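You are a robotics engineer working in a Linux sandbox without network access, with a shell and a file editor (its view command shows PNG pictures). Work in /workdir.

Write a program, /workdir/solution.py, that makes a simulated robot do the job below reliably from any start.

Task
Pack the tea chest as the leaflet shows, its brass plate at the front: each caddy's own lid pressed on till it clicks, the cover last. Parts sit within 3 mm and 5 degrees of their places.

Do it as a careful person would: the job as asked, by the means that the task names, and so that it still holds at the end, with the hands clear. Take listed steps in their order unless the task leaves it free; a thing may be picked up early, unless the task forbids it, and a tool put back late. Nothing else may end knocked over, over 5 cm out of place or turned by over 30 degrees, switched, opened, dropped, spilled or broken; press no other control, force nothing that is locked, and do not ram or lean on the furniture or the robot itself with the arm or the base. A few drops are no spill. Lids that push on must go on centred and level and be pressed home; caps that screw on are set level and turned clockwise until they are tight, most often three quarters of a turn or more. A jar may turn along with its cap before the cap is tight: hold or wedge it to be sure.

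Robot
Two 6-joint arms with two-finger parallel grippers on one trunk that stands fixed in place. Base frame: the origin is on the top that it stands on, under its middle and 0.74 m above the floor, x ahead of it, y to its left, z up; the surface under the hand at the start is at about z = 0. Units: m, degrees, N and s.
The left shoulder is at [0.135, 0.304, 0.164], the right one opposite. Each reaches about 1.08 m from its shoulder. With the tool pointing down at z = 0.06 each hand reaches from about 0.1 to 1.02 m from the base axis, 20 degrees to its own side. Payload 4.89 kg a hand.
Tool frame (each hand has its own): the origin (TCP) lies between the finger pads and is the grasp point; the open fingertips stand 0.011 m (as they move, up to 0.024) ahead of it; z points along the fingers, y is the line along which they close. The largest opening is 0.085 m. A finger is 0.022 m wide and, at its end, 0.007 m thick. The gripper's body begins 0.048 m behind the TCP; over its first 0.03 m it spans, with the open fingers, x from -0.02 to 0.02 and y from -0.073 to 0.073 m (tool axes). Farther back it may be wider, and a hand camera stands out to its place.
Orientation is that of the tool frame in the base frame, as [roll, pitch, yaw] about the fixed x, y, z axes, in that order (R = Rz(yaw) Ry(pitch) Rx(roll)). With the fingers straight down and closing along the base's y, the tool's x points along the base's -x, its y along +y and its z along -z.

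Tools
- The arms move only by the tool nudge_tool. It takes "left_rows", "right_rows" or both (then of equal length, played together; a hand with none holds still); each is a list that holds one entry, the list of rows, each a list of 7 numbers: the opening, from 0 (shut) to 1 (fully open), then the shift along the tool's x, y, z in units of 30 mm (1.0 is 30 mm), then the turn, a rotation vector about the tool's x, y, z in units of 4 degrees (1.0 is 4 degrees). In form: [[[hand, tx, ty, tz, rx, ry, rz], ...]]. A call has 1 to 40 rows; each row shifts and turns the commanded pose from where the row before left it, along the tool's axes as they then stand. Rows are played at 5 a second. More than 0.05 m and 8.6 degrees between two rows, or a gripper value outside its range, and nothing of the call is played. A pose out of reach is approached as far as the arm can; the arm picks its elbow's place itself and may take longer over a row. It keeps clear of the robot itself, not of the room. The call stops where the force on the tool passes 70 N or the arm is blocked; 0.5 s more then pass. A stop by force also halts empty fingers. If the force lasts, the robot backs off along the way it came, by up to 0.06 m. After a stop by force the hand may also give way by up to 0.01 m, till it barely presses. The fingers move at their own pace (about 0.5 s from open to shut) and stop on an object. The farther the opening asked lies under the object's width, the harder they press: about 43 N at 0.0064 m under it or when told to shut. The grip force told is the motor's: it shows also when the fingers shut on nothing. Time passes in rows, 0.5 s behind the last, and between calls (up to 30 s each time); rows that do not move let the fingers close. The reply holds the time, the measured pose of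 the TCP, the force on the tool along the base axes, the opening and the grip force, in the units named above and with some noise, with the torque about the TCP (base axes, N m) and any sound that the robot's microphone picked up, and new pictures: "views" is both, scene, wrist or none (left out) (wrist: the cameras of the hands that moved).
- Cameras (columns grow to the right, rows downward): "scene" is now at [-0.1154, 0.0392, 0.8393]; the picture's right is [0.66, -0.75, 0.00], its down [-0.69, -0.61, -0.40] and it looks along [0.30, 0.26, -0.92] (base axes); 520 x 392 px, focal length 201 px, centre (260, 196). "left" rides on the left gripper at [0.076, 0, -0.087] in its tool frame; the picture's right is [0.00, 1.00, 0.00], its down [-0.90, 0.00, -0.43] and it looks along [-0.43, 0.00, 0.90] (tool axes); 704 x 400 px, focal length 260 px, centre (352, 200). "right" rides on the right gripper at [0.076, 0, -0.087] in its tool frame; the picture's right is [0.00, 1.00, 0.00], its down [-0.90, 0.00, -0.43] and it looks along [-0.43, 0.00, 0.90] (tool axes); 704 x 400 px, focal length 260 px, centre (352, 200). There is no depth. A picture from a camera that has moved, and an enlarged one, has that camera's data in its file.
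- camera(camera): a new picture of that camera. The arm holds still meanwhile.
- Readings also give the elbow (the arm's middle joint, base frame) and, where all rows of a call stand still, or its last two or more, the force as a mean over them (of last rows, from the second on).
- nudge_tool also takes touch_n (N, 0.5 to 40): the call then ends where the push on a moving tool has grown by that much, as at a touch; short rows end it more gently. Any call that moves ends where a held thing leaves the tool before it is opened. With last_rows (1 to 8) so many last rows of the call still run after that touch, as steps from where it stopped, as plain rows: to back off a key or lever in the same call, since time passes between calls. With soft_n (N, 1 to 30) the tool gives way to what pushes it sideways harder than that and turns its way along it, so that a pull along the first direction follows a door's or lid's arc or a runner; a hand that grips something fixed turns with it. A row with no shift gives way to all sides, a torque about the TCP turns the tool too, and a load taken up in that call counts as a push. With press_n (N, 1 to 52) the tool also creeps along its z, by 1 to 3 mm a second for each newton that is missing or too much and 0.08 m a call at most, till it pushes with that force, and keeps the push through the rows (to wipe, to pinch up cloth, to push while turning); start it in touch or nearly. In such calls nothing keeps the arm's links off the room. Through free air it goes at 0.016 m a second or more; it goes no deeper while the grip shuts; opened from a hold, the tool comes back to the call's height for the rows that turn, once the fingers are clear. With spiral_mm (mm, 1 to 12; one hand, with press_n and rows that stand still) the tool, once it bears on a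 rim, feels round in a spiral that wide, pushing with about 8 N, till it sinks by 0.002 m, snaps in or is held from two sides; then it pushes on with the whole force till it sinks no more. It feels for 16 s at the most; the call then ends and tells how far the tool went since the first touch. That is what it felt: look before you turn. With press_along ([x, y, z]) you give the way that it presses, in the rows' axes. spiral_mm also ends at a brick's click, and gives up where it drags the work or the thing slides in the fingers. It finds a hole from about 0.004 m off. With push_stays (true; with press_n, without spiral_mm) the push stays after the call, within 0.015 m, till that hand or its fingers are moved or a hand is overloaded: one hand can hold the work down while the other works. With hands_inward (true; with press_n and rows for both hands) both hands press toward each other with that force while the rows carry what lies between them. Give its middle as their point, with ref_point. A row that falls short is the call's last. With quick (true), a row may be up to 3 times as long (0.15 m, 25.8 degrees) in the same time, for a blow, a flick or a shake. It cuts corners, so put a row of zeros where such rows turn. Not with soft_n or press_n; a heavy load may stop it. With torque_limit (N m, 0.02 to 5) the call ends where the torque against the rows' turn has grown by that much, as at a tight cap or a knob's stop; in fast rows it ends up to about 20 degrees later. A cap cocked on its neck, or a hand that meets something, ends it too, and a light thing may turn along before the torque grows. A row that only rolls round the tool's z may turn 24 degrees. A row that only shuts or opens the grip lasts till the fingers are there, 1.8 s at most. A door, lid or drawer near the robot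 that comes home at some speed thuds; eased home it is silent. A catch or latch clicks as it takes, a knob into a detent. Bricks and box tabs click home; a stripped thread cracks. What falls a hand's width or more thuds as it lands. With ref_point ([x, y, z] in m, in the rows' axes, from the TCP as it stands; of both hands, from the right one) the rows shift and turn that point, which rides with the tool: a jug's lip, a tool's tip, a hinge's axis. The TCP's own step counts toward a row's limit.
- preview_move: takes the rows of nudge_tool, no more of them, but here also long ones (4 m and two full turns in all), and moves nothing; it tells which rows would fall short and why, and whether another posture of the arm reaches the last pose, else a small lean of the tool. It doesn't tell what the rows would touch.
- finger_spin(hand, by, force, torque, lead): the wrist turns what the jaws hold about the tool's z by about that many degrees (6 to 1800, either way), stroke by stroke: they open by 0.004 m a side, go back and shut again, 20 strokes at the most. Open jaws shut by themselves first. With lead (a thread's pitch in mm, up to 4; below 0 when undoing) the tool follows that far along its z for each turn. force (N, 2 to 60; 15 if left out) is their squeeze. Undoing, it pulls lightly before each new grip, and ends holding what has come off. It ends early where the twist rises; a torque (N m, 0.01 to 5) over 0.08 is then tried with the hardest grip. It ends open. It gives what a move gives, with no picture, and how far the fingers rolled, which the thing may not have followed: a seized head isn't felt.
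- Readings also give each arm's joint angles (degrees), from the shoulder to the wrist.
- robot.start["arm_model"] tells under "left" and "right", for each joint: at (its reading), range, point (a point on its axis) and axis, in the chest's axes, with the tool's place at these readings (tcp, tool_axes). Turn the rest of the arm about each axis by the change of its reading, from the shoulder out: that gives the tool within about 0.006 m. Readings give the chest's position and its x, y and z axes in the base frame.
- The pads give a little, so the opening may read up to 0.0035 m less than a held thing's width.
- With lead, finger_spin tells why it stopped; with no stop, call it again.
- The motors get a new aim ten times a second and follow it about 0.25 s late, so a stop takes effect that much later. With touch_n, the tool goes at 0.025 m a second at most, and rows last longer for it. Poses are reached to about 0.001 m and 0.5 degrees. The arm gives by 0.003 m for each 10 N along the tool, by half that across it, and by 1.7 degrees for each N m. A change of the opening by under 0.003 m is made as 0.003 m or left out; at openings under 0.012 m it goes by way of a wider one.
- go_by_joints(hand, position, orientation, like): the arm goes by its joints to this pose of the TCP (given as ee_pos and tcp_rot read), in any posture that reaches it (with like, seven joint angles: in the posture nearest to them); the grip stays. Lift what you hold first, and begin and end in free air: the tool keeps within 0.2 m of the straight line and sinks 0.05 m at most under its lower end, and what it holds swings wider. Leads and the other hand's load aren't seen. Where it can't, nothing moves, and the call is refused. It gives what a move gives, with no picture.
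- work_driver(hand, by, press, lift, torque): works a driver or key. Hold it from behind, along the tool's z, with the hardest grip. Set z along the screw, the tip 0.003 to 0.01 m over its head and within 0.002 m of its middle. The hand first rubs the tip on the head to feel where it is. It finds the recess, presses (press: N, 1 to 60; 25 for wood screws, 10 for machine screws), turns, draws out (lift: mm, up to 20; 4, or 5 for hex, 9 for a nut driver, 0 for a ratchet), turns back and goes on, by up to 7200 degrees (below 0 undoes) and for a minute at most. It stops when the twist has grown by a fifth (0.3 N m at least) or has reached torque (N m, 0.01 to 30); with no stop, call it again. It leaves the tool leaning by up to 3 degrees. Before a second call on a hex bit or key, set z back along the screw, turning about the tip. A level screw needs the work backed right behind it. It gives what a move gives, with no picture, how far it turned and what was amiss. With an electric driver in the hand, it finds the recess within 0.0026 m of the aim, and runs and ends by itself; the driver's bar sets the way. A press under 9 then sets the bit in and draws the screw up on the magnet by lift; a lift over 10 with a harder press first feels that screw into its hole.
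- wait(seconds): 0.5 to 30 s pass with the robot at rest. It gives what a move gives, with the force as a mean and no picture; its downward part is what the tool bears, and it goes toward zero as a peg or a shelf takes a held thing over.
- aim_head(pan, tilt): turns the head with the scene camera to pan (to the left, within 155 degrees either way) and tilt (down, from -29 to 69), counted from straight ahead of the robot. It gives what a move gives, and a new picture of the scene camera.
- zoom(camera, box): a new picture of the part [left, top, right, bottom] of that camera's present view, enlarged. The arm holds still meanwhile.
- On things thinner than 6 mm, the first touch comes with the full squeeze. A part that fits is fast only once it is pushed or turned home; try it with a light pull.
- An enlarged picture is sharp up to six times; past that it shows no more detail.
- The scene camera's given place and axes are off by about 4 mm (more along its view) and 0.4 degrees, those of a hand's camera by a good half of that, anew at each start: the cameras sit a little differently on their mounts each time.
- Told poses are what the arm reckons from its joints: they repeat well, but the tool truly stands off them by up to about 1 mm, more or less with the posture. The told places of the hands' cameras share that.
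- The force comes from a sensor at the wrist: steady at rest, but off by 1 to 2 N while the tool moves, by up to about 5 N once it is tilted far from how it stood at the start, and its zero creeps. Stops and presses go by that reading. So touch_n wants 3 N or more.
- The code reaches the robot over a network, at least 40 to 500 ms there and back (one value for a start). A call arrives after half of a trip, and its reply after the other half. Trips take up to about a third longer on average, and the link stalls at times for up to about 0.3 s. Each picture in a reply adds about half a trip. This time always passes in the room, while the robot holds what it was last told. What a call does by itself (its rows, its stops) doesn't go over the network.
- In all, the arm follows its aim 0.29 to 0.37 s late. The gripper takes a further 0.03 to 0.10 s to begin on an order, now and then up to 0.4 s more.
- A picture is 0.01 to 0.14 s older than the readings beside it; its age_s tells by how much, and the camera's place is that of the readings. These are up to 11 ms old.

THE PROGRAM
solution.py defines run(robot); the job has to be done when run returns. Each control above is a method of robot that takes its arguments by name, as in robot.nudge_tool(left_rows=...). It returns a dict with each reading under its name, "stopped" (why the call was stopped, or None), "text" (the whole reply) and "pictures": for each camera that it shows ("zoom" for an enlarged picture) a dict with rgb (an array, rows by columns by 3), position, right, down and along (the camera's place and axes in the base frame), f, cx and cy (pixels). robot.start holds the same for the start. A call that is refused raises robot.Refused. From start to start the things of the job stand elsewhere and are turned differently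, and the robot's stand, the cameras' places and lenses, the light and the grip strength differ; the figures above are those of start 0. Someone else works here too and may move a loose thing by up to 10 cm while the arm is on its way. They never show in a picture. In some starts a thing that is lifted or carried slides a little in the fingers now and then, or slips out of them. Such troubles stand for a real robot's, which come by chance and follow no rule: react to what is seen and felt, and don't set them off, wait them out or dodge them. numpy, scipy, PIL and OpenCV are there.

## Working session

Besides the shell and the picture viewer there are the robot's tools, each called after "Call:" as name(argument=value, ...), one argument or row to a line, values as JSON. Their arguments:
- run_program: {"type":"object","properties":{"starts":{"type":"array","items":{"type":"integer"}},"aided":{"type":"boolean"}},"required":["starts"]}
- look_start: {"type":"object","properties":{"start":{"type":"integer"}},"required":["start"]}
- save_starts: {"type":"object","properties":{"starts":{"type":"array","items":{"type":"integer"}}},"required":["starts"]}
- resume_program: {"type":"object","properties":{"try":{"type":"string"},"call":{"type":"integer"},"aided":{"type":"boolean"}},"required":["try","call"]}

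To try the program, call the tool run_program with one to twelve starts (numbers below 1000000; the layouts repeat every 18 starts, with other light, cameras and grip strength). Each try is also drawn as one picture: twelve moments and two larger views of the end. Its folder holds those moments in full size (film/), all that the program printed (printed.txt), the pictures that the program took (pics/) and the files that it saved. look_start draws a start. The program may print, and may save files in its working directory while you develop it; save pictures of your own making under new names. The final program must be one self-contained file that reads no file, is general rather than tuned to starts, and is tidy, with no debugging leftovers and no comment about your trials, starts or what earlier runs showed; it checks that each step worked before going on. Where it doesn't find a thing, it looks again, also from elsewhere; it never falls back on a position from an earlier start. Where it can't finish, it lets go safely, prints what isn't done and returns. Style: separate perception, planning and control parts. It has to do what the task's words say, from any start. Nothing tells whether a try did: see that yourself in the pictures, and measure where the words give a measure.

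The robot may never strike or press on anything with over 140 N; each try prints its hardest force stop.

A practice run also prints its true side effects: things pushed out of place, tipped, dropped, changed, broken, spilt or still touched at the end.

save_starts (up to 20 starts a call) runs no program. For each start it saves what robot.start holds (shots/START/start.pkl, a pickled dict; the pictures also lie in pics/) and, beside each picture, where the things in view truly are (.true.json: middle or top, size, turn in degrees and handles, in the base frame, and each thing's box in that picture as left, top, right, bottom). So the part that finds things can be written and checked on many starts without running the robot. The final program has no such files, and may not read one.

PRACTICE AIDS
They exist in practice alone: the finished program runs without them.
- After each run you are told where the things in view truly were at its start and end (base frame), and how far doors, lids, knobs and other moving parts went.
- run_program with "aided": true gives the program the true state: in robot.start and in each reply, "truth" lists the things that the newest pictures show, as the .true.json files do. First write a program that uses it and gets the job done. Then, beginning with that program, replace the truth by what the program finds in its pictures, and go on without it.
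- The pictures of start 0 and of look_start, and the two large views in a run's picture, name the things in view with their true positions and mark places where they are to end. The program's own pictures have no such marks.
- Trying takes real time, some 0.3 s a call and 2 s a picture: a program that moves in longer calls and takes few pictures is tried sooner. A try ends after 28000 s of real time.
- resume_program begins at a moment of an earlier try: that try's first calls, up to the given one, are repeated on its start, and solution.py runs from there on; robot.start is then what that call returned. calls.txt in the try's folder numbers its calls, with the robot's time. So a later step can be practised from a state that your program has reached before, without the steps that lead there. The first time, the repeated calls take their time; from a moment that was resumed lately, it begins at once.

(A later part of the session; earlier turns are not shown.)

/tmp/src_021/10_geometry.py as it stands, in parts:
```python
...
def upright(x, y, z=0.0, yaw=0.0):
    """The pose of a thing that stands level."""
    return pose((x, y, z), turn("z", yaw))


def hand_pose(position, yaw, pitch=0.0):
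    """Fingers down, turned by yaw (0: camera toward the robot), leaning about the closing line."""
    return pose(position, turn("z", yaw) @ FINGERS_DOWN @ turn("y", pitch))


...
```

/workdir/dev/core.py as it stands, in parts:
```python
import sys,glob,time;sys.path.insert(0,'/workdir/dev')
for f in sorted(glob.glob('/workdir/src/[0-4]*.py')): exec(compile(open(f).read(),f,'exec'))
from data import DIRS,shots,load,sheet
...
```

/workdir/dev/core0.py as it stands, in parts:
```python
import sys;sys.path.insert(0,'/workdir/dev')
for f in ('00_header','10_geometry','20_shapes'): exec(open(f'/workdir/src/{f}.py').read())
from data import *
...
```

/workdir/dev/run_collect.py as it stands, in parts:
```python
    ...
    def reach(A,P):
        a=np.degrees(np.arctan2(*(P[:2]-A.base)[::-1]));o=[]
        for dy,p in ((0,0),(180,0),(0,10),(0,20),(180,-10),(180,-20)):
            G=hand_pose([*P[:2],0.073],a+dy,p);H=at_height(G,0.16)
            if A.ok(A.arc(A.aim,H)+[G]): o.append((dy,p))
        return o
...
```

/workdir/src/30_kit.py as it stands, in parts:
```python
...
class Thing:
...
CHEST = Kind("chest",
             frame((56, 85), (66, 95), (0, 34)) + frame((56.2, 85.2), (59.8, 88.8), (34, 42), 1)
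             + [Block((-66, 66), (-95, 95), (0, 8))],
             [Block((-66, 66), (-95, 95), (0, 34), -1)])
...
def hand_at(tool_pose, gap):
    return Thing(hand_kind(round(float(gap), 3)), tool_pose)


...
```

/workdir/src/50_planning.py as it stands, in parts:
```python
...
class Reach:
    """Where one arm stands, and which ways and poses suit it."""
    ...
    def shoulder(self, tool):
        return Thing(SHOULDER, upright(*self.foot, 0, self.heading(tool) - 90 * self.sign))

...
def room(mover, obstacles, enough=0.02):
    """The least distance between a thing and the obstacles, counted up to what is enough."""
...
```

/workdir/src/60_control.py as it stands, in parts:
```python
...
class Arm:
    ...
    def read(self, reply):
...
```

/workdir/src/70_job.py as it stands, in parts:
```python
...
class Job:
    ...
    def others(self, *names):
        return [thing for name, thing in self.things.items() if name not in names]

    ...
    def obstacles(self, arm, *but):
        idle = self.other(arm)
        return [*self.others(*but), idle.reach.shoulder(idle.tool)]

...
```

View /workdir/pics/a.png

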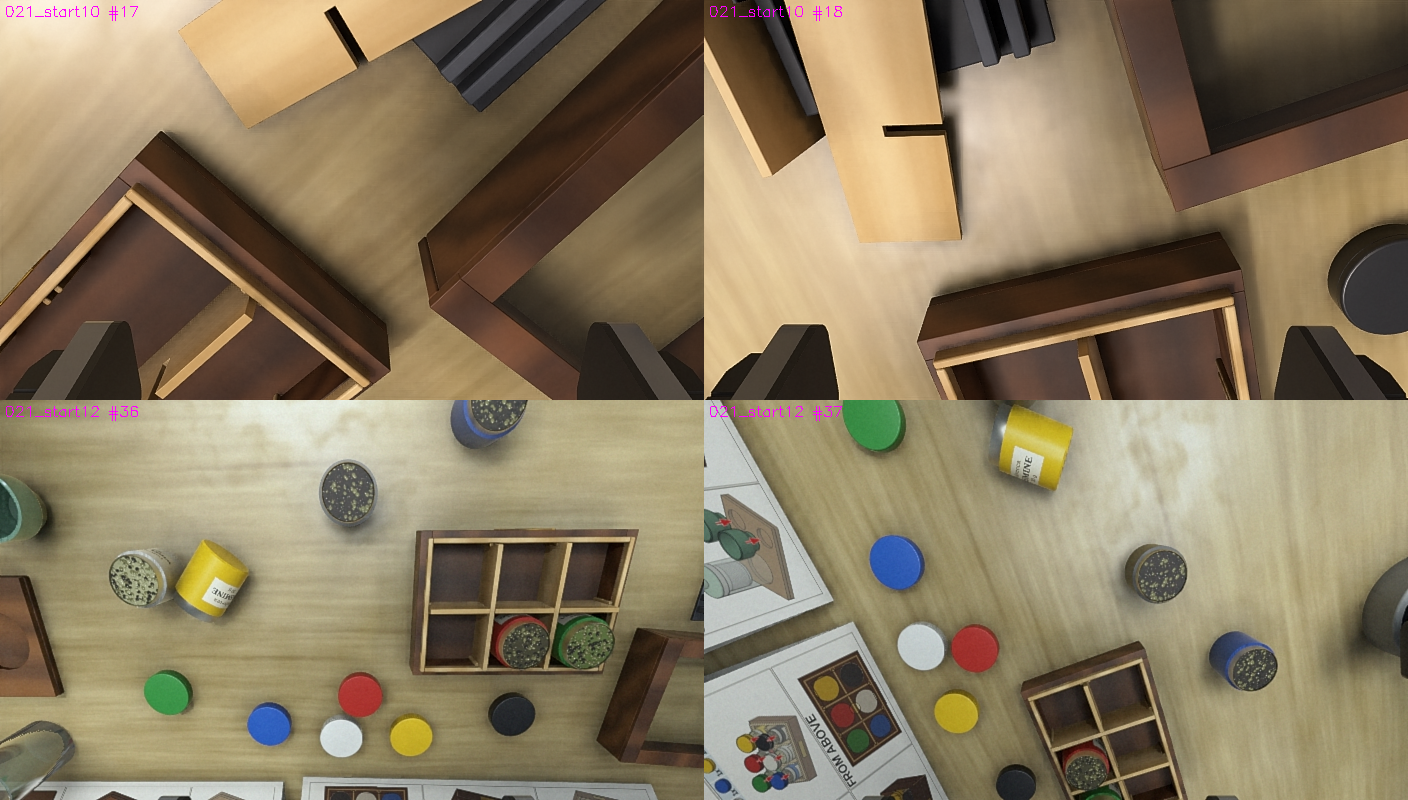

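Call:
run_program(
  starts=[18,19,20,21,25,26,28,30,31,32,33,34],
  aided=true,
)

```text
start 18: the program ran to its end; ended at 4 s after 1 calls; force stops 0; side effects: none; picture: runs/022_start18/film.png
truly, at the start (base frame, m): green tea caddy middle [0.223, 0.137, 0.03], turned -2.0 degrees; red tea caddy middle [0.061, 0.156, 0.03], turned 16.0 degrees; yellow tea caddy middle [0.242, 0.204, 0.03], turned -90.0 degrees; blue tea caddy middle [0.101, 0.233, 0.03], turned -81.0 degrees; white tea caddy middle [0.183, 0.057, 0.03], turned -105.0 degrees; black tea caddy middle [0.135, 0.147, 0.03], turned -99.0 degrees; chest cover middle [0.339, 0.668, 0.037], turned -96.0 degrees; green caddy lid middle [0.288, 0.023, 0.008], turned -91.0 degrees; red caddy lid middle [0.31, 0.221, 0.008], turned -100.0 degrees; yellow caddy lid middle [0.374, 0.298, 0.008], turned -9.0 degrees; blue caddy lid middle [0.38, 0.133, 0.008], turned -95.0 degrees; white caddy lid middle [0.392, 0.22, 0.008], turned -87.0 degrees; black caddy lid middle [0.374, 0.388, 0.008], turned -83.0 degrees; leaflet middle [0.543, -0.065, 0.133], turned -90.0 degrees; leaflet middle [0.537, 0.42, 0.133], turned -90.0 degrees; tea glass middle [0.395, -0.125, 0.053], turned -90.0 degrees
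truly, at the end (base frame, m): green tea caddy middle [0.223, 0.137, 0.03], turned -2.0 degrees; red tea caddy middle [0.061, 0.156, 0.03], turned 16.0 degrees; yellow tea caddy middle [0.242, 0.204, 0.03], turned -90.0 degrees; blue tea caddy middle [0.101, 0.233, 0.03], turned -81.0 degrees; white tea caddy middle [0.183, 0.057, 0.03], turned -105.0 degrees; black tea caddy middle [0.135, 0.147, 0.03], turned -99.0 degrees; chest cover middle [0.339, 0.668, 0.037], turned -96.0 degrees; green caddy lid middle [0.288, 0.023, 0.008], turned -91.0 degrees; red caddy lid middle [0.31, 0.221, 0.008], turned -100.0 degrees; yellow caddy lid middle [0.374, 0.298, 0.008], turned -9.0 degrees; blue caddy lid middle [0.38, 0.133, 0.008], turned -95.0 degrees; white caddy lid middle [0.392, 0.22, 0.008], turned -87.0 degrees; black caddy lid middle [0.374, 0.388, 0.008], turned -83.0 degrees; leaflet middle [0.537, 0.42, 0.133], turned -90.0 degrees; tea chest middle [0.237, 0.385, 0.021], turned -90.0 degrees
1297, in search
    for view in self.survey(spot, yaw):
                ~~~~~~~~~~~^^^^^^^^^^^
  File "solution.py", line 1285, in survey
    for _ in self.visit(arm, [tool]):
             ~~~~~~~~~~^^^^^^^^^^^^^
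  File "solution.py", line 1230, in visit
    if min(room(hand_at(tool, arm.WIDEST), self.obstacles(arm)),
       ~~~^^^^^^^^^^^^^^^^^^^^^^^^^^^^^^^^^^^^^^^^^^^^^^^^^^^^^^
           *(room(thing, [arm.reach.shoulder(tool)]) for thing in self.others())) < 0.008:
           ^^^^^^^^^^^^^^^^^^^^^^^^^^^^^^^^^^^^^^^^^^^^^^^^^^^^^^^^^^^^^^^^^^^^^^
TypeError: 'float' object is not iterable

0 done real 3 cpu 0 sim 4 calls 1 pics 0

start 19: the program ran to its end; ended at 3 s after 1 calls; force stops 0; side effects: none; picture: runs/022_start19/film.png
truly, at the start (base frame, m): long divider middle [0.287, 0.62, 0.026], turned -90.0 degrees; short divider middle [0.247, 0.62, 0.026], turned -90.0 degrees; short divider middle [0.207, 0.62, 0.026], turned -90.0 degrees; green tea caddy middle [0.289, 0.148, 0.03], turned -81.0 degrees; red tea caddy middle [0.122, 0.161, 0.03], turned -88.0 degrees; yellow tea caddy middle [0.291, 0.241, 0.03], turned -83.0 degrees; blue tea caddy middle [0.162, 0.347, 0.03], turned -84.0 degrees; white tea caddy middle [0.202, 0.036, 0.03], turned -119.0 degrees; black tea caddy middle [0.197, 0.146, 0.03], turned -78.0 degrees; chest cover middle [0.414, 0.61, 0.037], turned -95.0 degrees; green caddy lid middle [0.299, 0.019, 0.008], turned -52.0 degrees; red caddy lid middle [0.375, 0.225, 0.008], turned -101.0 degrees; yellow caddy lid middle [0.433, 0.304, 0.008], turned -103.0 degrees; blue caddy lid middle [0.393, 0.149, 0.008], turned -95.0 degrees; white caddy lid middle [0.457, 0.225, 0.008], turned -81.0 degrees; black caddy lid middle [0.434, 0.453, 0.008], turned -110.0 degrees
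truly, at the end (base frame, m): long divider middle [0.287, 0.62, 0.026], turned -90.0 degrees; short divider middle [0.247, 0.62, 0.026], turned -90.0 degrees; short divider middle [0.207, 0.62, 0.026], turned -90.0 degrees; green tea caddy middle [0.289, 0.148, 0.03], turned -81.0 degrees; red tea caddy middle [0.122, 0.161, 0.03], turned -88.0 degrees; yellow tea caddy middle [0.291, 0.241, 0.03], turned -83.0 degrees; blue tea caddy middle [0.162, 0.347, 0.03], turned -84.0 degrees; white tea caddy middle [0.202, 0.036, 0.03], turned -119.0 degrees; black tea caddy middle [0.197, 0.146, 0.03], turned -78.0 degrees; chest cover middle [0.414, 0.61, 0.037], turned -95.0 degrees; green caddy lid middle [0.299, 0.019, 0.008], turned -52.0 degrees; red caddy lid middle [0.375, 0.225, 0.008], turned -101.0 degrees; yellow caddy lid middle [0.433, 0.304, 0.008], turned -103.0 degrees; blue caddy lid middle [0.393, 0.149, 0.008], turned -95.0 degrees; white caddy lid middle [0.457, 0.225, 0.008], turned -81.0 degrees; black caddy lid middle [0.434, 0.453, 0.008], turned -110.0 degrees
1297, in search
    for view in self.survey(spot, yaw):
                ~~~~~~~~~~~^^^^^^^^^^^
  File "solution.py", line 1285, in survey
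    for _ in self.visit(arm, [tool]):
             ~~~~~~~~~~^^^^^^^^^^^^^
  File "solution.py", line 1230, in visit
    if min(room(hand_at(tool, arm.WIDEST), self.obstacles(arm)),
       ~~~^^^^^^^^^^^^^^^^^^^^^^^^^^^^^^^^^^^^^^^^^^^^^^^^^^^^^^
           *(room(thing, [arm.reach.shoulder(tool)]) for thing in self.others())) < 0.008:
           ^^^^^^^^^^^^^^^^^^^^^^^^^^^^^^^^^^^^^^^^^^^^^^^^^^^^^^^^^^^^^^^^^^^^^^
TypeError: 'float' object is not iterable

0 done real 2 cpu 0 sim 3 calls 1 pics 0

start 20: the program ran to its end; ended at 4 s after 1 calls; force stops 0; side effects: none; picture: runs/022_start20/film.png
truly, at the start (base frame, m): long divider middle [0.287, 0.62, 0.026], turned -90.0 degrees; short divider middle [0.247, 0.62, 0.026], turned -90.0 degrees; green tea caddy middle [0.294, 0.144, 0.03], turned -80.0 degrees; red tea caddy middle [0.108, 0.195, 0.03], turned -62.0 degrees; yellow tea caddy middle [0.293, 0.239, 0.03], turned -93.0 degrees; blue tea caddy middle [0.209, 0.233, 0.03], turned -73.0 degrees; white tea caddy middle [0.227, 0.048, 0.03], turned -38.0 degrees; black tea caddy middle [0.214, 0.139, 0.03], turned -77.0 degrees; chest cover middle [0.384, 0.649, 0.037], turned -83.0 degrees; green caddy lid middle [0.333, 0.067, 0.008], turned -80.0 degrees; red caddy lid middle [0.36, 0.233, 0.008], turned -85.0 degrees; yellow caddy lid middle [0.429, 0.311, 0.008], turned -87.0 degrees; blue caddy lid middle [0.397, 0.147, 0.008], turned -80.0 degrees; white caddy lid middle [0.445, 0.223, 0.008], turned -72.0 degrees; black caddy lid middle [0.408, 0.477, 0.008], turned -116.0 degrees; leaflet middle [0.593, -0.065, 0.133], turned -90.0 degrees
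truly, at the end (base frame, m): long divider middle [0.287, 0.62, 0.026], turned -90.0 degrees; short divider middle [0.247, 0.62, 0.026], turned -90.0 degrees; green tea caddy middle [0.294, 0.144, 0.03], turned -80.0 degrees; red tea caddy middle [0.108, 0.195, 0.03], turned -62.0 degrees; yellow tea caddy middle [0.293, 0.239, 0.03], turned -93.0 degrees; blue tea caddy middle [0.209, 0.233, 0.03], turned -73.0 degrees; white tea caddy middle [0.227, 0.048, 0.03], turned -38.0 degrees; black tea caddy middle [0.214, 0.139, 0.03], turned -77.0 degrees; chest cover middle [0.384, 0.649, 0.037], turned -83.0 degrees; green caddy lid middle [0.333, 0.067, 0.008], turned -80.0 degrees; red caddy lid middle [0.36, 0.233, 0.008], turned -85.0 degrees; yellow caddy lid middle [0.429, 0.311, 0.008], turned -87.0 degrees; blue caddy lid middle [0.397, 0.147, 0.008], turned -80.0 degrees; white caddy lid middle [0.445, 0.223, 0.008], turned -72.0 degrees; black caddy lid middle [0.408, 0.477, 0.008], turned -116.0 degrees; leaflet middle [0.596, 0.438, 0.133], turned -91.0 degrees
1297, in search
    for view in self.survey(spot, yaw):
                ~~~~~~~~~~~^^^^^^^^^^^
  File "solution.py", line 1285, in survey
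    for _ in self.visit(arm, [tool]):
             ~~~~~~~~~~^^^^^^^^^^^^^
  File "solution.py", line 1230, in visit
    if min(room(hand_at(tool, arm.WIDEST), self.obstacles(arm)),
       ~~~^^^^^^^^^^^^^^^^^^^^^^^^^^^^^^^^^^^^^^^^^^^^^^^^^^^^^^
           *(room(thing, [arm.reach.shoulder(tool)]) for thing in self.others())) < 0.008:
           ^^^^^^^^^^^^^^^^^^^^^^^^^^^^^^^^^^^^^^^^^^^^^^^^^^^^^^^^^^^^^^^^^^^^^^
TypeError: 'float' object is not iterable

0 done real 3 cpu 0 sim 4 calls 1 pics 0

start 21: the program ran to its end; ended at 3 s after 1 calls; force stops 0; side effects: none; picture: runs/022_start21/film.png
truly, at the start (base frame, m): long divider middle [0.287, 0.22, 0.026], turned -90.0 degrees; short divider middle [0.247, 0.22, 0.026], turned -90.0 degrees; short divider middle [0.207, 0.22, 0.026], turned -90.0 degrees; green tea caddy middle [0.292, -0.246, 0.03], turned -93.0 degrees; red tea caddy middle [0.114, -0.221, 0.03], turned -59.0 degrees; yellow tea caddy middle [0.293, -0.151, 0.03], turned -89.0 degrees; blue tea caddy middle [0.148, -0.084, 0.03], turned -125.0 degrees; white tea caddy middle [0.192, -0.337, 0.03], turned -92.0 degrees; black tea caddy middle [0.206, -0.162, 0.03], turned -106.0 degrees; chest cover middle [0.394, 0.247, 0.037], turned -82.0 degrees; green caddy lid middle [0.356, -0.374, 0.008], turned -74.0 degrees; red caddy lid middle [0.364, -0.178, 0.008], turned -91.0 degrees; yellow caddy lid middle [0.43, -0.1, 0.008], turned -98.0 degrees; blue caddy lid middle [0.366, -0.298, 0.008], turned -72.0 degrees; white caddy lid middle [0.442, -0.217, 0.008], turned -91.0 degrees; black caddy lid middle [0.403, 0.06, 0.008], turned -62.0 degrees
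truly, at the end (base frame, m): long divider middle [0.287, 0.22, 0.026], turned -90.0 degrees; short divider middle [0.247, 0.22, 0.026], turned -90.0 degrees; short divider middle [0.207, 0.22, 0.026], turned -90.0 degrees; green tea caddy middle [0.292, -0.246, 0.03], turned -93.0 degrees; red tea caddy middle [0.114, -0.221, 0.03], turned -59.0 degrees; yellow tea caddy middle [0.293, -0.151, 0.03], turned -89.0 degrees; blue tea caddy middle [0.148, -0.084, 0.03], turned -125.0 degrees; white tea caddy middle [0.192, -0.337, 0.03], turned -92.0 degrees; black tea caddy middle [0.206, -0.162, 0.03], turned -106.0 degrees; chest cover middle [0.394, 0.247, 0.037], turned -82.0 degrees; green caddy lid middle [0.356, -0.374, 0.008], turned -74.0 degrees; red caddy lid middle [0.364, -0.178, 0.008], turned -91.0 degrees; yellow caddy lid middle [0.43, -0.1, 0.008], turned -98.0 degrees; blue caddy lid middle [0.366, -0.298, 0.008], turned -72.0 degrees; white caddy lid middle [0.442, -0.217, 0.008], turned -91.0 degrees; black caddy lid middle [0.403, 0.06, 0.008], turned -62.0 degrees
1297, in search
    for view in self.survey(spot, yaw):
                ~~~~~~~~~~~^^^^^^^^^^^
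  File "solution.py", line 1285, in survey
    for _ in self.visit(arm, [tool]):
             ~~~~~~~~~~^^^^^^^^^^^^^
  File "solution.py", line 1230, in visit
    if min(room(hand_at(tool, arm.WIDEST), self.obstacles(arm)),
       ~~~^^^^^^^^^^^^^^^^^^^^^^^^^^^^^^^^^^^^^^^^^^^^^^^^^^^^^^
           *(room(thing, [arm.reach.shoulder(tool)]) for thing in self.others())) < 0.008:
           ^^^^^^^^^^^^^^^^^^^^^^^^^^^^^^^^^^^^^^^^^^^^^^^^^^^^^^^^^^^^^^^^^^^^^^
TypeError: 'float' object is not iterable

0 done real 3 cpu 0 sim 3 calls 1 pics 0

start 25: the program ran to its end; ended at 4 s after 1 calls; force stops 0; side effects: none; picture: runs/022_start25/film.png
truly, at the start (base frame, m): long divider middle [0.287, 0.67, 0.026], turned -90.0 degrees; short divider middle [0.247, 0.67, 0.026], turned -90.0 degrees; green tea caddy middle [0.302, 0.204, 0.03], turned -95.0 degrees; red tea caddy middle [0.091, 0.168, 0.03], turned -69.0 degrees; yellow tea caddy middle [0.298, 0.285, 0.03], turned -81.0 degrees; blue tea caddy middle [0.156, 0.3, 0.03], turned -79.0 degrees; white tea caddy middle [0.266, 0.124, 0.03], turned -54.0 degrees; black tea caddy middle [0.188, 0.172, 0.03], turned -88.0 degrees; chest cover middle [0.385, 0.643, 0.037], turned -90.0 degrees; green caddy lid middle [0.442, 0.133, 0.008], turned -92.0 degrees; red caddy lid middle [0.375, 0.285, 0.008], turned -8.0 degrees; yellow caddy lid middle [0.408, 0.355, 0.008], turned 92.0 degrees; blue caddy lid middle [0.392, 0.203, 0.008], turned -90.0 degrees; white caddy lid middle [0.448, 0.271, 0.008], turned -96.0 degrees; black caddy lid middle [0.405, 0.43, 0.008], turned -111.0 degrees; leaflet middle [0.593, -0.015, 0.133], turned -90.0 degrees
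truly, at the end (base frame, m): long divider middle [0.287, 0.67, 0.026], turned -90.0 degrees; short divider middle [0.247, 0.67, 0.026], turned -90.0 degrees; green tea caddy middle [0.302, 0.204, 0.03], turned -95.0 degrees; red tea caddy middle [0.091, 0.168, 0.03], turned -69.0 degrees; yellow tea caddy middle [0.298, 0.285, 0.03], turned -81.0 degrees; blue tea caddy middle [0.156, 0.3, 0.03], turned -79.0 degrees; white tea caddy middle [0.266, 0.124, 0.03], turned -54.0 degrees; black tea caddy middle [0.188, 0.172, 0.03], turned -88.0 degrees; chest cover middle [0.385, 0.643, 0.037], turned -90.0 degrees; green caddy lid middle [0.442, 0.133, 0.008], turned -92.0 degrees; red caddy lid middle [0.375, 0.285, 0.008], turned -8.0 degrees; yellow caddy lid middle [0.408, 0.355, 0.008], turned 92.0 degrees; blue caddy lid middle [0.392, 0.203, 0.008], turned -90.0 degrees; white caddy lid middle [0.448, 0.271, 0.008], turned -96.0 degrees; black caddy lid middle [0.405, 0.43, 0.008], turned -111.0 degrees; leaflet middle [0.588, 0.435, 0.133], turned -90.0 degrees
1297, in search
    for view in self.survey(spot, yaw):
                ~~~~~~~~~~~^^^^^^^^^^^
  File "solution.py", line 1285, in survey
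    for _ in self.visit(arm, [tool]):
             ~~~~~~~~~~^^^^^^^^^^^^^
  File "solution.py", line 1230, in visit
    if min(room(hand_at(tool, arm.WIDEST), self.obstacles(arm)),
       ~~~^^^^^^^^^^^^^^^^^^^^^^^^^^^^^^^^^^^^^^^^^^^^^^^^^^^^^^
           *(room(thing, [arm.reach.shoulder(tool)]) for thing in self.others())) < 0.008:
           ^^^^^^^^^^^^^^^^^^^^^^^^^^^^^^^^^^^^^^^^^^^^^^^^^^^^^^^^^^^^^^^^^^^^^^
TypeError: 'float' object is not iterable

0 done real 3 cpu 0 sim 4 calls 1 pics 0

start 26: the program ran to its end; ended at 4 s after 1 calls; force stops 0; side effects: none; picture: runs/022_start26/film.png
truly, at the start (base frame, m): long divider middle [0.337, 0.27, 0.026], turned -90.0 degrees; short divider middle [0.297, 0.27, 0.026], turned -90.0 degrees; short divider middle [0.257, 0.27, 0.026], turned -90.0 degrees; green tea caddy middle [0.332, -0.21, 0.03], turned -92.0 degrees; red tea caddy middle [0.135, -0.248, 0.03], turned -58.0 degrees; yellow tea caddy middle [0.334, -0.122, 0.03], turned -94.0 degrees; blue tea caddy middle [0.16, 0.001, 0.03], turned -124.0 degrees; white tea caddy middle [0.34, -0.317, 0.03], turned -63.0 degrees; black tea caddy middle [0.248, -0.238, 0.03], turned -98.0 degrees; chest cover middle [0.436, 0.259, 0.037], turned -93.0 degrees; green caddy lid middle [0.488, -0.223, 0.008], turned -86.0 degrees; red caddy lid middle [0.407, -0.119, 0.008], turned -91.0 degrees; yellow caddy lid middle [0.458, -0.054, 0.008], turned -92.0 degrees; blue caddy lid middle [0.405, -0.207, 0.008], turned -81.0 degrees; white caddy lid middle [0.476, -0.123, 0.008], turned -78.0 degrees; black caddy lid middle [0.47, 0.088, 0.008], turned 22.0 degrees
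truly, at the end (base frame, m): long divider middle [0.337, 0.27, 0.026], turned -90.0 degrees; short divider middle [0.297, 0.27, 0.026], turned -90.0 degrees; short divider middle [0.257, 0.27, 0.026], turned -90.0 degrees; green tea caddy middle [0.332, -0.21, 0.03], turned -92.0 degrees; red tea caddy middle [0.135, -0.248, 0.03], turned -58.0 degrees; yellow tea caddy middle [0.334, -0.122, 0.03], turned -94.0 degrees; blue tea caddy middle [0.16, 0.001, 0.03], turned -124.0 degrees; white tea caddy middle [0.34, -0.317, 0.03], turned -63.0 degrees; black tea caddy middle [0.248, -0.238, 0.03], turned -98.0 degrees; chest cover middle [0.436, 0.259, 0.037], turned -93.0 degrees; green caddy lid middle [0.488, -0.223, 0.008], turned -86.0 degrees; red caddy lid middle [0.407, -0.119, 0.008], turned -91.0 degrees; yellow caddy lid middle [0.458, -0.054, 0.008], turned -92.0 degrees; blue caddy lid middle [0.405, -0.207, 0.008], turned -81.0 degrees; white caddy lid middle [0.476, -0.123, 0.008], turned -78.0 degrees; black caddy lid middle [0.47, 0.088, 0.008], turned 22.0 degrees
1297, in search
    for view in self.survey(spot, yaw):
                ~~~~~~~~~~~^^^^^^^^^^^
  File "solution.py", line 1285, in survey
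    for _ in self.visit(arm, [tool]):
             ~~~~~~~~~~^^^^^^^^^^^^^
  File "solution.py", line 1230, in visit
    if min(room(hand_at(tool, arm.WIDEST), self.obstacles(arm)),
       ~~~^^^^^^^^^^^^^^^^^^^^^^^^^^^^^^^^^^^^^^^^^^^^^^^^^^^^^^
           *(room(thing, [arm.reach.shoulder(tool)]) for thing in self.others())) < 0.008:
           ^^^^^^^^^^^^^^^^^^^^^^^^^^^^^^^^^^^^^^^^^^^^^^^^^^^^^^^^^^^^^^^^^^^^^^
TypeError: 'float' object is not iterable

0 done real 3 cpu 0 sim 4 calls 1 pics 0

start 28: the program ran to its end; ended at 3 s after 1 calls; force stops 0; side effects: none; picture: runs/022_start28/film.png
truly, at the start (base frame, m): long divider middle [0.287, 0.22, 0.026], turned -90.0 degrees; short divider middle [0.247, 0.22, 0.026], turned -90.0 degrees; short divider middle [0.207, 0.22, 0.026], turned -90.0 degrees; green tea caddy middle [0.296, -0.259, 0.03], turned -90.0 degrees; red tea caddy middle [0.075, -0.249, 0.03], turned -75.0 degrees; yellow tea caddy middle [0.28, -0.162, 0.03], turned -83.0 degrees; blue tea caddy middle [0.159, -0.075, 0.03], turned -105.0 degrees; white tea caddy middle [0.203, -0.335, 0.03], turned -67.0 degrees; black tea caddy middle [0.211, -0.24, 0.03], turned -115.0 degrees; chest cover middle [0.389, 0.218, 0.037], turned -85.0 degrees; green caddy lid middle [0.367, -0.349, 0.008], turned -105.0 degrees; red caddy lid middle [0.373, -0.179, 0.008], turned -87.0 degrees; yellow caddy lid middle [0.436, -0.107, 0.008], turned -72.0 degrees; blue caddy lid middle [0.397, -0.259, 0.008], turned -79.0 degrees; white caddy lid middle [0.447, -0.18, 0.008], turned -90.0 degrees; black caddy lid middle [0.42, 0.04, 0.008], turned -106.0 degrees
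truly, at the end (base frame, m): long divider middle [0.287, 0.22, 0.026], turned -90.0 degrees; short divider middle [0.247, 0.22, 0.026], turned -90.0 degrees; short divider middle [0.207, 0.22, 0.026], turned -90.0 degrees; green tea caddy middle [0.296, -0.259, 0.03], turned -90.0 degrees; red tea caddy middle [0.075, -0.249, 0.03], turned -75.0 degrees; yellow tea caddy middle [0.28, -0.162, 0.03], turned -83.0 degrees; blue tea caddy middle [0.159, -0.075, 0.03], turned -105.0 degrees; white tea caddy middle [0.203, -0.335, 0.03], turned -67.0 degrees; black tea caddy middle [0.211, -0.24, 0.03], turned -115.0 degrees; chest cover middle [0.389, 0.218, 0.037], turned -85.0 degrees; green caddy lid middle [0.367, -0.349, 0.008], turned -105.0 degrees; red caddy lid middle [0.373, -0.179, 0.008], turned -87.0 degrees; yellow caddy lid middle [0.436, -0.107, 0.008], turned -72.0 degrees; blue caddy lid middle [0.397, -0.259, 0.008], turned -79.0 degrees; white caddy lid middle [0.447, -0.18, 0.008], turned -90.0 degrees; black caddy lid middle [0.42, 0.04, 0.008], turned -106.0 degrees
1297, in search
    for view in self.survey(spot, yaw):
                ~~~~~~~~~~~^^^^^^^^^^^
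  File "solution.py", line 1285, in survey
    for _ in self.visit(arm, [tool]):
             ~~~~~~~~~~^^^^^^^^^^^^^
  File "solution.py", line 1230, in visit
    if min(room(hand_at(tool, arm.WIDEST), self.obstacles(arm)),
       ~~~^^^^^^^^^^^^^^^^^^^^^^^^^^^^^^^^^^^^^^^^^^^^^^^^^^^^^^
           *(room(thing, [arm.reach.shoulder(tool)]) for thing in self.others())) < 0.008:
           ^^^^^^^^^^^^^^^^^^^^^^^^^^^^^^^^^^^^^^^^^^^^^^^^^^^^^^^^^^^^^^^^^^^^^^
TypeError: 'float' object is not iterable

0 done real 2 cpu 0 sim 3 calls 1 pics 0

start 30: the program ran to its end; ended at 3 s after 1 calls; force stops 0; side effects: none; picture: runs/022_start30/film.png
truly, at the start (base frame, m): long divider middle [0.337, 0.27, 0.026], turned -90.0 degrees; short divider middle [0.297, 0.27, 0.026], turned -90.0 degrees; short divider middle [0.257, 0.27, 0.026], turned -90.0 degrees; green tea caddy middle [0.328, -0.194, 0.03], turned -91.0 degrees; red tea caddy middle [0.151, -0.239, 0.03], turned -124.0 degrees; yellow tea caddy middle [0.342, -0.121, 0.03], turned -92.0 degrees; blue tea caddy middle [0.182, -0.013, 0.03], turned -124.0 degrees; white tea caddy middle [0.31, -0.308, 0.03], turned -109.0 degrees; black tea caddy middle [0.243, -0.124, 0.03], turned -126.0 degrees; chest cover middle [0.435, 0.262, 0.037], turned -95.0 degrees; green caddy lid middle [0.431, -0.322, 0.008], turned 70.0 degrees; red caddy lid middle [0.409, -0.13, 0.008], turned -90.0 degrees; yellow caddy lid middle [0.482, -0.055, 0.008], turned -119.0 degrees; blue caddy lid middle [0.469, -0.214, 0.008], turned -73.0 degrees; white caddy lid middle [0.484, -0.134, 0.008], turned -89.0 degrees; black caddy lid middle [0.457, 0.056, 0.008], turned -127.0 degrees
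truly, at the end (base frame, m): long divider middle [0.337, 0.27, 0.026], turned -90.0 degrees; short divider middle [0.297, 0.27, 0.026], turned -90.0 degrees; short divider middle [0.257, 0.27, 0.026], turned -90.0 degrees; green tea caddy middle [0.328, -0.194, 0.03], turned -91.0 degrees; red tea caddy middle [0.151, -0.239, 0.03], turned -124.0 degrees; yellow tea caddy middle [0.342, -0.121, 0.03], turned -92.0 degrees; blue tea caddy middle [0.182, -0.013, 0.03], turned -124.0 degrees; white tea caddy middle [0.31, -0.308, 0.03], turned -109.0 degrees; black tea caddy middle [0.243, -0.124, 0.03], turned -126.0 degrees; chest cover middle [0.435, 0.262, 0.037], turned -95.0 degrees; green caddy lid middle [0.431, -0.322, 0.008], turned 70.0 degrees; red caddy lid middle [0.409, -0.13, 0.008], turned -90.0 degrees; yellow caddy lid middle [0.482, -0.055, 0.008], turned -119.0 degrees; blue caddy lid middle [0.469, -0.214, 0.008], turned -73.0 degrees; white caddy lid middle [0.484, -0.134, 0.008], turned -89.0 degrees; black caddy lid middle [0.457, 0.056, 0.008], turned -127.0 degrees
1297, in search
    for view in self.survey(spot, yaw):
                ~~~~~~~~~~~^^^^^^^^^^^
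  File "solution.py", line 1285, in survey
    for _ in self.visit(arm, [tool]):
             ~~~~~~~~~~^^^^^^^^^^^^^
  File "solution.py", line 1230, in visit
    if min(room(hand_at(tool, arm.WIDEST), self.obstacles(arm)),
       ~~~^^^^^^^^^^^^^^^^^^^^^^^^^^^^^^^^^^^^^^^^^^^^^^^^^^^^^^
           *(room(thing, [arm.reach.shoulder(tool)]) for thing in self.others())) < 0.008:
           ^^^^^^^^^^^^^^^^^^^^^^^^^^^^^^^^^^^^^^^^^^^^^^^^^^^^^^^^^^^^^^^^^^^^^^
TypeError: 'float' object is not iterable

0 done real 2 cpu 0 sim 3 calls 1 pics 0

start 31: the program ran to its end; ended at 4 s after 1 calls; force stops 0; side effects: none; picture: runs/022_start31/film.png
truly, at the start (base frame, m): long divider middle [0.287, 0.67, 0.026], turned -90.0 degrees; green tea caddy middle [0.297, 0.205, 0.03], turned -85.0 degrees; red tea caddy middle [0.129, 0.237, 0.03], turned -77.0 degrees; yellow tea caddy middle [0.298, 0.293, 0.03], turned -80.0 degrees; blue tea caddy middle [0.207, 0.266, 0.03], turned -92.0 degrees; white tea caddy middle [0.214, 0.084, 0.03], turned -101.0 degrees; black tea caddy middle [0.21, 0.181, 0.03], turned -80.0 degrees; chest cover middle [0.407, 0.68, 0.037], turned -90.0 degrees; green caddy lid middle [0.362, 0.125, 0.008], turned -96.0 degrees; red caddy lid middle [0.372, 0.283, 0.008], turned -83.0 degrees; yellow caddy lid middle [0.417, 0.356, 0.008], turned -82.0 degrees; blue caddy lid middle [0.429, 0.175, 0.008], turned -92.0 degrees; white caddy lid middle [0.442, 0.279, 0.008], turned -91.0 degrees; black caddy lid middle [0.404, 0.476, 0.008], turned -86.0 degrees; leaflet middle [0.593, -0.015, 0.133], turned -90.0 degrees; tea glass middle [0.445, -0.075, 0.053], turned -90.0 degrees
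truly, at the end (base frame, m): long divider middle [0.287, 0.67, 0.026], turned -90.0 degrees; green tea caddy middle [0.297, 0.205, 0.03], turned -85.0 degrees; red tea caddy middle [0.129, 0.237, 0.03], turned -77.0 degrees; yellow tea caddy middle [0.298, 0.293, 0.03], turned -80.0 degrees; blue tea caddy middle [0.207, 0.266, 0.03], turned -92.0 degrees; white tea caddy middle [0.214, 0.084, 0.03], turned -101.0 degrees; black tea caddy middle [0.21, 0.181, 0.03], turned -80.0 degrees; chest cover middle [0.407, 0.68, 0.037], turned -90.0 degrees; green caddy lid middle [0.362, 0.125, 0.008], turned -96.0 degrees; red caddy lid middle [0.372, 0.283, 0.008], turned -83.0 degrees; yellow caddy lid middle [0.417, 0.356, 0.008], turned -82.0 degrees; blue caddy lid middle [0.429, 0.175, 0.008], turned -92.0 degrees; white caddy lid middle [0.442, 0.279, 0.008], turned -91.0 degrees; black caddy lid middle [0.404, 0.476, 0.008], turned -86.0 degrees; leaflet middle [0.588, 0.435, 0.133], turned -90.0 degrees; tea chest middle [0.287, 0.435, 0.021], turned -90.0 degrees
1297, in search
    for view in self.survey(spot, yaw):
                ~~~~~~~~~~~^^^^^^^^^^^
  File "solution.py", line 1285, in survey
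    for _ in self.visit(arm, [tool]):
             ~~~~~~~~~~^^^^^^^^^^^^^
  File "solution.py", line 1230, in visit
    if min(room(hand_at(tool, arm.WIDEST), self.obstacles(arm)),
       ~~~^^^^^^^^^^^^^^^^^^^^^^^^^^^^^^^^^^^^^^^^^^^^^^^^^^^^^^
           *(room(thing, [arm.reach.shoulder(tool)]) for thing in self.others())) < 0.008:
           ^^^^^^^^^^^^^^^^^^^^^^^^^^^^^^^^^^^^^^^^^^^^^^^^^^^^^^^^^^^^^^^^^^^^^^
TypeError: 'float' object is not iterable

0 done real 3 cpu 0 sim 4 calls 1 pics 0

start 32: the program ran to its end; ended at 4 s after 1 calls; force stops 0; side effects: none; picture: runs/022_start32/film.png
truly, at the start (base frame, m): long divider middle [0.337, 0.27, 0.026], turned -90.0 degrees; short divider middle [0.297, 0.27, 0.026], turned -90.0 degrees; short divider middle [0.257, 0.27, 0.026], turned -90.0 degrees; green tea caddy middle [0.332, -0.2, 0.03], turned -92.0 degrees; red tea caddy middle [0.26, -0.316, 0.03], turned -71.0 degrees; yellow tea caddy middle [0.218, -0.007, 0.03], turned -71.0 degrees; blue tea caddy middle [0.212, -0.099, 0.03], turned -93.0 degrees; white tea caddy middle [0.343, -0.295, 0.03], turned -85.0 degrees; black tea caddy middle [0.207, -0.216, 0.03], turned -78.0 degrees; chest cover middle [0.447, 0.267, 0.037], turned -78.0 degrees; green caddy lid middle [0.505, -0.203, 0.008], turned -88.0 degrees; red caddy lid middle [0.341, -0.127, 0.008], turned -92.0 degrees; yellow caddy lid middle [0.492, -0.042, 0.008], turned -81.0 degrees; blue caddy lid middle [0.413, -0.11, 0.008], turned -68.0 degrees; white caddy lid middle [0.422, -0.206, 0.008], turned -88.0 degrees; black caddy lid middle [0.49, 0.033, 0.008], turned -67.0 degrees
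truly, at the end (base frame, m): long divider middle [0.337, 0.27, 0.026], turned -90.0 degrees; short divider middle [0.297, 0.27, 0.026], turned -90.0 degrees; short divider middle [0.257, 0.27, 0.026], turned -90.0 degrees; green tea caddy middle [0.332, -0.2, 0.03], turned -92.0 degrees; red tea caddy middle [0.26, -0.316, 0.03], turned -71.0 degrees; yellow tea caddy middle [0.218, -0.007, 0.03], turned -71.0 degrees; blue tea caddy middle [0.212, -0.099, 0.03], turned -93.0 degrees; white tea caddy middle [0.343, -0.295, 0.03], turned -85.0 degrees; black tea caddy middle [0.207, -0.216, 0.03], turned -78.0 degrees; chest cover middle [0.447, 0.267, 0.037], turned -78.0 degrees; green caddy lid middle [0.505, -0.203, 0.008], turned -88.0 degrees; red caddy lid middle [0.341, -0.127, 0.008], turned -92.0 degrees; yellow caddy lid middle [0.492, -0.042, 0.008], turned -81.0 degrees; blue caddy lid middle [0.413, -0.11, 0.008], turned -68.0 degrees; white caddy lid middle [0.422, -0.206, 0.008], turned -88.0 degrees; black caddy lid middle [0.49, 0.033, 0.008], turned -67.0 degrees
1297, in search
    for view in self.survey(spot, yaw):
                ~~~~~~~~~~~^^^^^^^^^^^
  File "solution.py", line 1285, in survey
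    for _ in self.visit(arm, [tool]):
             ~~~~~~~~~~^^^^^^^^^^^^^
  File "solution.py", line 1230, in visit
    if min(room(hand_at(tool, arm.WIDEST), self.obstacles(arm)),
       ~~~^^^^^^^^^^^^^^^^^^^^^^^^^^^^^^^^^^^^^^^^^^^^^^^^^^^^^^
           *(room(thing, [arm.reach.shoulder(tool)]) for thing in self.others())) < 0.008:
           ^^^^^^^^^^^^^^^^^^^^^^^^^^^^^^^^^^^^^^^^^^^^^^^^^^^^^^^^^^^^^^^^^^^^^^
TypeError: 'float' object is not iterable

0 done real 3 cpu 0 sim 4 calls 1 pics 0

start 33: the program ran to its end; ended at 3 s after 1 calls; force stops 0; side effects: none; picture: runs/022_start33/film.png
truly, at the start (base frame, m): long divider middle [0.337, 0.27, 0.026], turned -90.0 degrees; short divider middle [0.297, 0.27, 0.026], turned -90.0 degrees; short divider middle [0.257, 0.27, 0.026], turned -90.0 degrees; green tea caddy middle [0.347, -0.2, 0.03], turned -93.0 degrees; red tea caddy middle [0.25, -0.319, 0.03], turned 167.0 degrees; yellow tea caddy middle [0.336, -0.11, 0.03], turned -78.0 degrees; blue tea caddy middle [0.225, -0.125, 0.03], turned -56.0 degrees; white tea caddy middle [0.34, -0.282, 0.03], turned 57.0 degrees; black tea caddy middle [0.147, -0.066, 0.03], turned -96.0 degrees; chest cover middle [0.433, 0.262, 0.037], turned -86.0 degrees; green caddy lid middle [0.454, -0.277, 0.008], turned -83.0 degrees; red caddy lid middle [0.406, -0.117, 0.008], turned -91.0 degrees; yellow caddy lid middle [0.498, -0.046, 0.008], turned -102.0 degrees; blue caddy lid middle [0.426, -0.191, 0.008], turned -99.0 degrees; white caddy lid middle [0.502, -0.162, 0.008], turned -90.0 degrees; black caddy lid middle [0.493, 0.087, 0.008], turned -82.0 degrees
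truly, at the end (base frame, m): long divider middle [0.337, 0.27, 0.026], turned -90.0 degrees; short divider middle [0.297, 0.27, 0.026], turned -90.0 degrees; short divider middle [0.257, 0.27, 0.026], turned -90.0 degrees; green tea caddy middle [0.347, -0.2, 0.03], turned -93.0 degrees; red tea caddy middle [0.25, -0.319, 0.03], turned 167.0 degrees; yellow tea caddy middle [0.336, -0.11, 0.03], turned -78.0 degrees; blue tea caddy middle [0.225, -0.125, 0.03], turned -56.0 degrees; white tea caddy middle [0.34, -0.282, 0.03], turned 57.0 degrees; black tea caddy middle [0.147, -0.066, 0.03], turned -96.0 degrees; chest cover middle [0.433, 0.262, 0.037], turned -86.0 degrees; green caddy lid middle [0.454, -0.277, 0.008], turned -83.0 degrees; red caddy lid middle [0.406, -0.117, 0.008], turned -91.0 degrees; yellow caddy lid middle [0.498, -0.046, 0.008], turned -102.0 degrees; blue caddy lid middle [0.426, -0.191, 0.008], turned -99.0 degrees; white caddy lid middle [0.502, -0.162, 0.008], turned -90.0 degrees; black caddy lid middle [0.493, 0.087, 0.008], turned -82.0 degrees
1297, in search
    for view in self.survey(spot, yaw):
                ~~~~~~~~~~~^^^^^^^^^^^
  File "solution.py", line 1285, in survey
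    for _ in self.visit(arm, [tool]):
             ~~~~~~~~~~^^^^^^^^^^^^^
  File "solution.py", line 1230, in visit
    if min(room(hand_at(tool, arm.WIDEST), self.obstacles(arm)),
       ~~~^^^^^^^^^^^^^^^^^^^^^^^^^^^^^^^^^^^^^^^^^^^^^^^^^^^^^^
           *(room(thing, [arm.reach.shoulder(tool)]) for thing in self.others())) < 0.008:
           ^^^^^^^^^^^^^^^^^^^^^^^^^^^^^^^^^^^^^^^^^^^^^^^^^^^^^^^^^^^^^^^^^^^^^^
TypeError: 'float' object is not iterable

0 done real 2 cpu 0 sim 3 calls 1 pics 0

start 34: the program ran to its end; ended at 3 s after 1 calls; force stops 0; side effects: none; picture: runs/022_start34/film.png
truly, at the start (base frame, m): long divider middle [0.287, 0.22, 0.026], turned -90.0 degrees; short divider middle [0.247, 0.22, 0.026], turned -90.0 degrees; short divider middle [0.207, 0.22, 0.026], turned -90.0 degrees; green tea caddy middle [0.299, -0.256, 0.03], turned -84.0 degrees; red tea caddy middle [0.094, -0.239, 0.03], turned 127.0 degrees; yellow tea caddy middle [0.291, -0.187, 0.03], turned -94.0 degrees; blue tea caddy middle [0.128, -0.082, 0.03], turned -79.0 degrees; white tea caddy middle [0.254, -0.344, 0.03], turned -85.0 degrees; black tea caddy middle [0.18, -0.153, 0.03], turned -97.0 degrees; chest cover middle [0.376, 0.217, 0.037], turned -92.0 degrees; green caddy lid middle [0.444, -0.28, 0.008], turned -104.0 degrees; red caddy lid middle [0.38, -0.17, 0.008], turned -94.0 degrees; yellow caddy lid middle [0.45, -0.096, 0.008], turned -93.0 degrees; blue caddy lid middle [0.367, -0.25, 0.008], turned -90.0 degrees; white caddy lid middle [0.448, -0.177, 0.008], turned -85.0 degrees; black caddy lid middle [0.424, -0.028, 0.008], turned -82.0 degrees
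truly, at the end (base frame, m): long divider middle [0.287, 0.22, 0.026], turned -90.0 degrees; short divider middle [0.247, 0.22, 0.026], turned -90.0 degrees; short divider middle [0.207, 0.22, 0.026], turned -90.0 degrees; green tea caddy middle [0.299, -0.256, 0.03], turned -84.0 degrees; red tea caddy middle [0.094, -0.239, 0.03], turned 127.0 degrees; yellow tea caddy middle [0.291, -0.187, 0.03], turned -94.0 degrees; blue tea caddy middle [0.128, -0.082, 0.03], turned -79.0 degrees; black tea caddy middle [0.18, -0.153, 0.03], turned -97.0 degrees; chest cover middle [0.376, 0.217, 0.037], turned -92.0 degrees; green caddy lid middle [0.444, -0.28, 0.008], turned -104.0 degrees; red caddy lid middle [0.38, -0.17, 0.008], turned -94.0 degrees; yellow caddy lid middle [0.45, -0.096, 0.008], turned -93.0 degrees; blue caddy lid middle [0.367, -0.25, 0.008], turned -90.0 degrees; white caddy lid middle [0.448, -0.177, 0.008], turned -85.0 degrees; black caddy lid middle [0.424, -0.028, 0.008], turned -82.0 degrees; tea strainer middle [0.445, -0.617, 0.036], turned -90.0 degrees
1297, in search
    for view in self.survey(spot, yaw):
                ~~~~~~~~~~~^^^^^^^^^^^
  File "solution.py", line 1285, in survey
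    for _ in self.visit(arm, [tool]):
             ~~~~~~~~~~^^^^^^^^^^^^^
  File "solution.py", line 1230, in visit
    if min(room(hand_at(tool, arm.WIDEST), self.obstacles(arm)),
       ~~~^^^^^^^^^^^^^^^^^^^^^^^^^^^^^^^^^^^^^^^^^^^^^^^^^^^^^^
           *(room(thing, [arm.reach.shoulder(tool)]) for thing in self.others())) < 0.008:
           ^^^^^^^^^^^^^^^^^^^^^^^^^^^^^^^^^^^^^^^^^^^^^^^^^^^^^^^^^^^^^^^^^^^^^^
TypeError: 'float' object is not iterable

0 done real 2 cpu 0 sim 3 calls 1 pics 0
```

```bash
cd /workdir && python3 - <<'E'
def sub(f,a,b):
    s=open(f).read(); assert s.count(a)==1,(f,a); open(f,'w').write(s.replace(a,b))
J='src/70_job.py'
sub(J,'''            if min(room(hand_at(tool, arm.WIDEST), self.obstacles(arm)),
                   *(room(thing, [arm.reach.shoulder(tool)]) for thing in self.others())) < 0.008:
                continue
''','''            if room(hand_at(tool, arm.WIDEST), self.obstacles(arm)) < 0.008 or any(
                    room(thing, [arm.reach.shoulder(tool)]) < 0.003 for thing in self.others()):
                continue
''')
E
python3 - <<'E'
import sys; sys.path.insert(0,'/workdir/dev')
import os; os.chdir('/workdir/dev')
from core import *
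exec(open('/workdir/src/50_planning.py').read())
r=Reach('left')
print(room(Thing(CHEST,upright(0.237,0.385)),[r.shoulder(hand_pose((0.3,0.3,0.2),0))]))
E
cat > dev/sub.py <<'E'
P,F,L,C,J,K,G,S=['/workdir/src/'+n+'.py' for n in ('40_perception','45_finding','50_planning','60_control','70_job','30_kit','10_geometry','20_shapes')]
def sub(f,a,b):
    s=open(f).read(); assert s.count(a)==1,(f,s.count(a),a); open(f,'w').write(s.replace(a,b))
E
dev/build.sh dev
```

```text
0.02
1698 solution.py
```

Call:
run_program(
  starts=[18],
  aided=true,
)

```text
start 18: the program ran to its end; ended at 849 s after 577 calls; force stops 0; side effects: none; picture: runs/023_start18/film.png
truly, at the start (base frame, m): green tea caddy middle [0.223, 0.137, 0.03], turned -2.0 degrees; red tea caddy middle [0.061, 0.156, 0.03], turned 16.0 degrees; yellow tea caddy middle [0.242, 0.204, 0.03], turned -90.0 degrees; blue tea caddy middle [0.101, 0.233, 0.03], turned -81.0 degrees; white tea caddy middle [0.183, 0.057, 0.03], turned -105.0 degrees; black tea caddy middle [0.135, 0.147, 0.03], turned -99.0 degrees; chest cover middle [0.339, 0.668, 0.037], turned -96.0 degrees; green caddy lid middle [0.288, 0.023, 0.008], turned -91.0 degrees; red caddy lid middle [0.31, 0.221, 0.008], turned -100.0 degrees; yellow caddy lid middle [0.374, 0.298, 0.008], turned -9.0 degrees; blue caddy lid middle [0.38, 0.133, 0.008], turned -95.0 degrees; white caddy lid middle [0.392, 0.22, 0.008], turned -87.0 degrees; black caddy lid middle [0.374, 0.388, 0.008], turned -83.0 degrees; leaflet middle [0.543, -0.065, 0.133], turned -90.0 degrees; leaflet middle [0.537, 0.42, 0.133], turned -90.0 degrees; tea glass middle [0.395, -0.125, 0.053], turned -90.0 degrees
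truly, at the end (base frame, m): long divider middle [0.252, 0.411, 0.031], turned 91.0 degrees; short divider middle [0.198, 0.622, 0.026], turned -90.0 degrees; short divider middle [0.157, 0.62, 0.026], turned -90.0 degrees; green tea caddy middle [0.223, 0.137, 0.03], turned -2.0 degrees; red tea caddy middle [0.061, 0.156, 0.03], turned 16.0 degrees; yellow tea caddy middle [0.242, 0.204, 0.03], turned -90.0 degrees; blue tea caddy middle [0.101, 0.233, 0.03], turned -81.0 degrees; white tea caddy middle [0.183, 0.057, 0.03], turned -105.0 degrees; black tea caddy middle [0.135, 0.147, 0.03], turned -99.0 degrees; chest cover middle [0.339, 0.668, 0.037], turned -96.0 degrees; green caddy lid middle [0.288, 0.023, 0.008], turned -91.0 degrees; red caddy lid middle [0.31, 0.221, 0.008], turned -100.0 degrees; yellow caddy lid middle [0.374, 0.298, 0.008], turned -9.0 degrees; blue caddy lid middle [0.38, 0.133, 0.008], turned -95.0 degrees; white caddy lid middle [0.392, 0.22, 0.008], turned -87.0 degrees; black caddy lid middle [0.374, 0.388, 0.008], turned -83.0 degrees
long divider: it did not go home
long divider: the long divider was not under the hand
long divider: the long divider was not under the hand
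first short divider: it caught on a rim
first short divider: it caught on a rim
first short divider: it caught on a rim
first short divider: it caught on a rim
first short divider: it caught on a rim
first short divider: it caught on a rim
first short divider: it caught on a rim
withdrawing: it came to rest 14 mm above its seat
Not done: first short divider, second short divider, green caddy, red caddy, yellow caddy, blue caddy, white caddy, black caddy, green lid, red lid, yellow lid, blue lid, white lid, black lid, cover
1 done real 1190 cpu 13 sim 849 calls 577 pics 42
```

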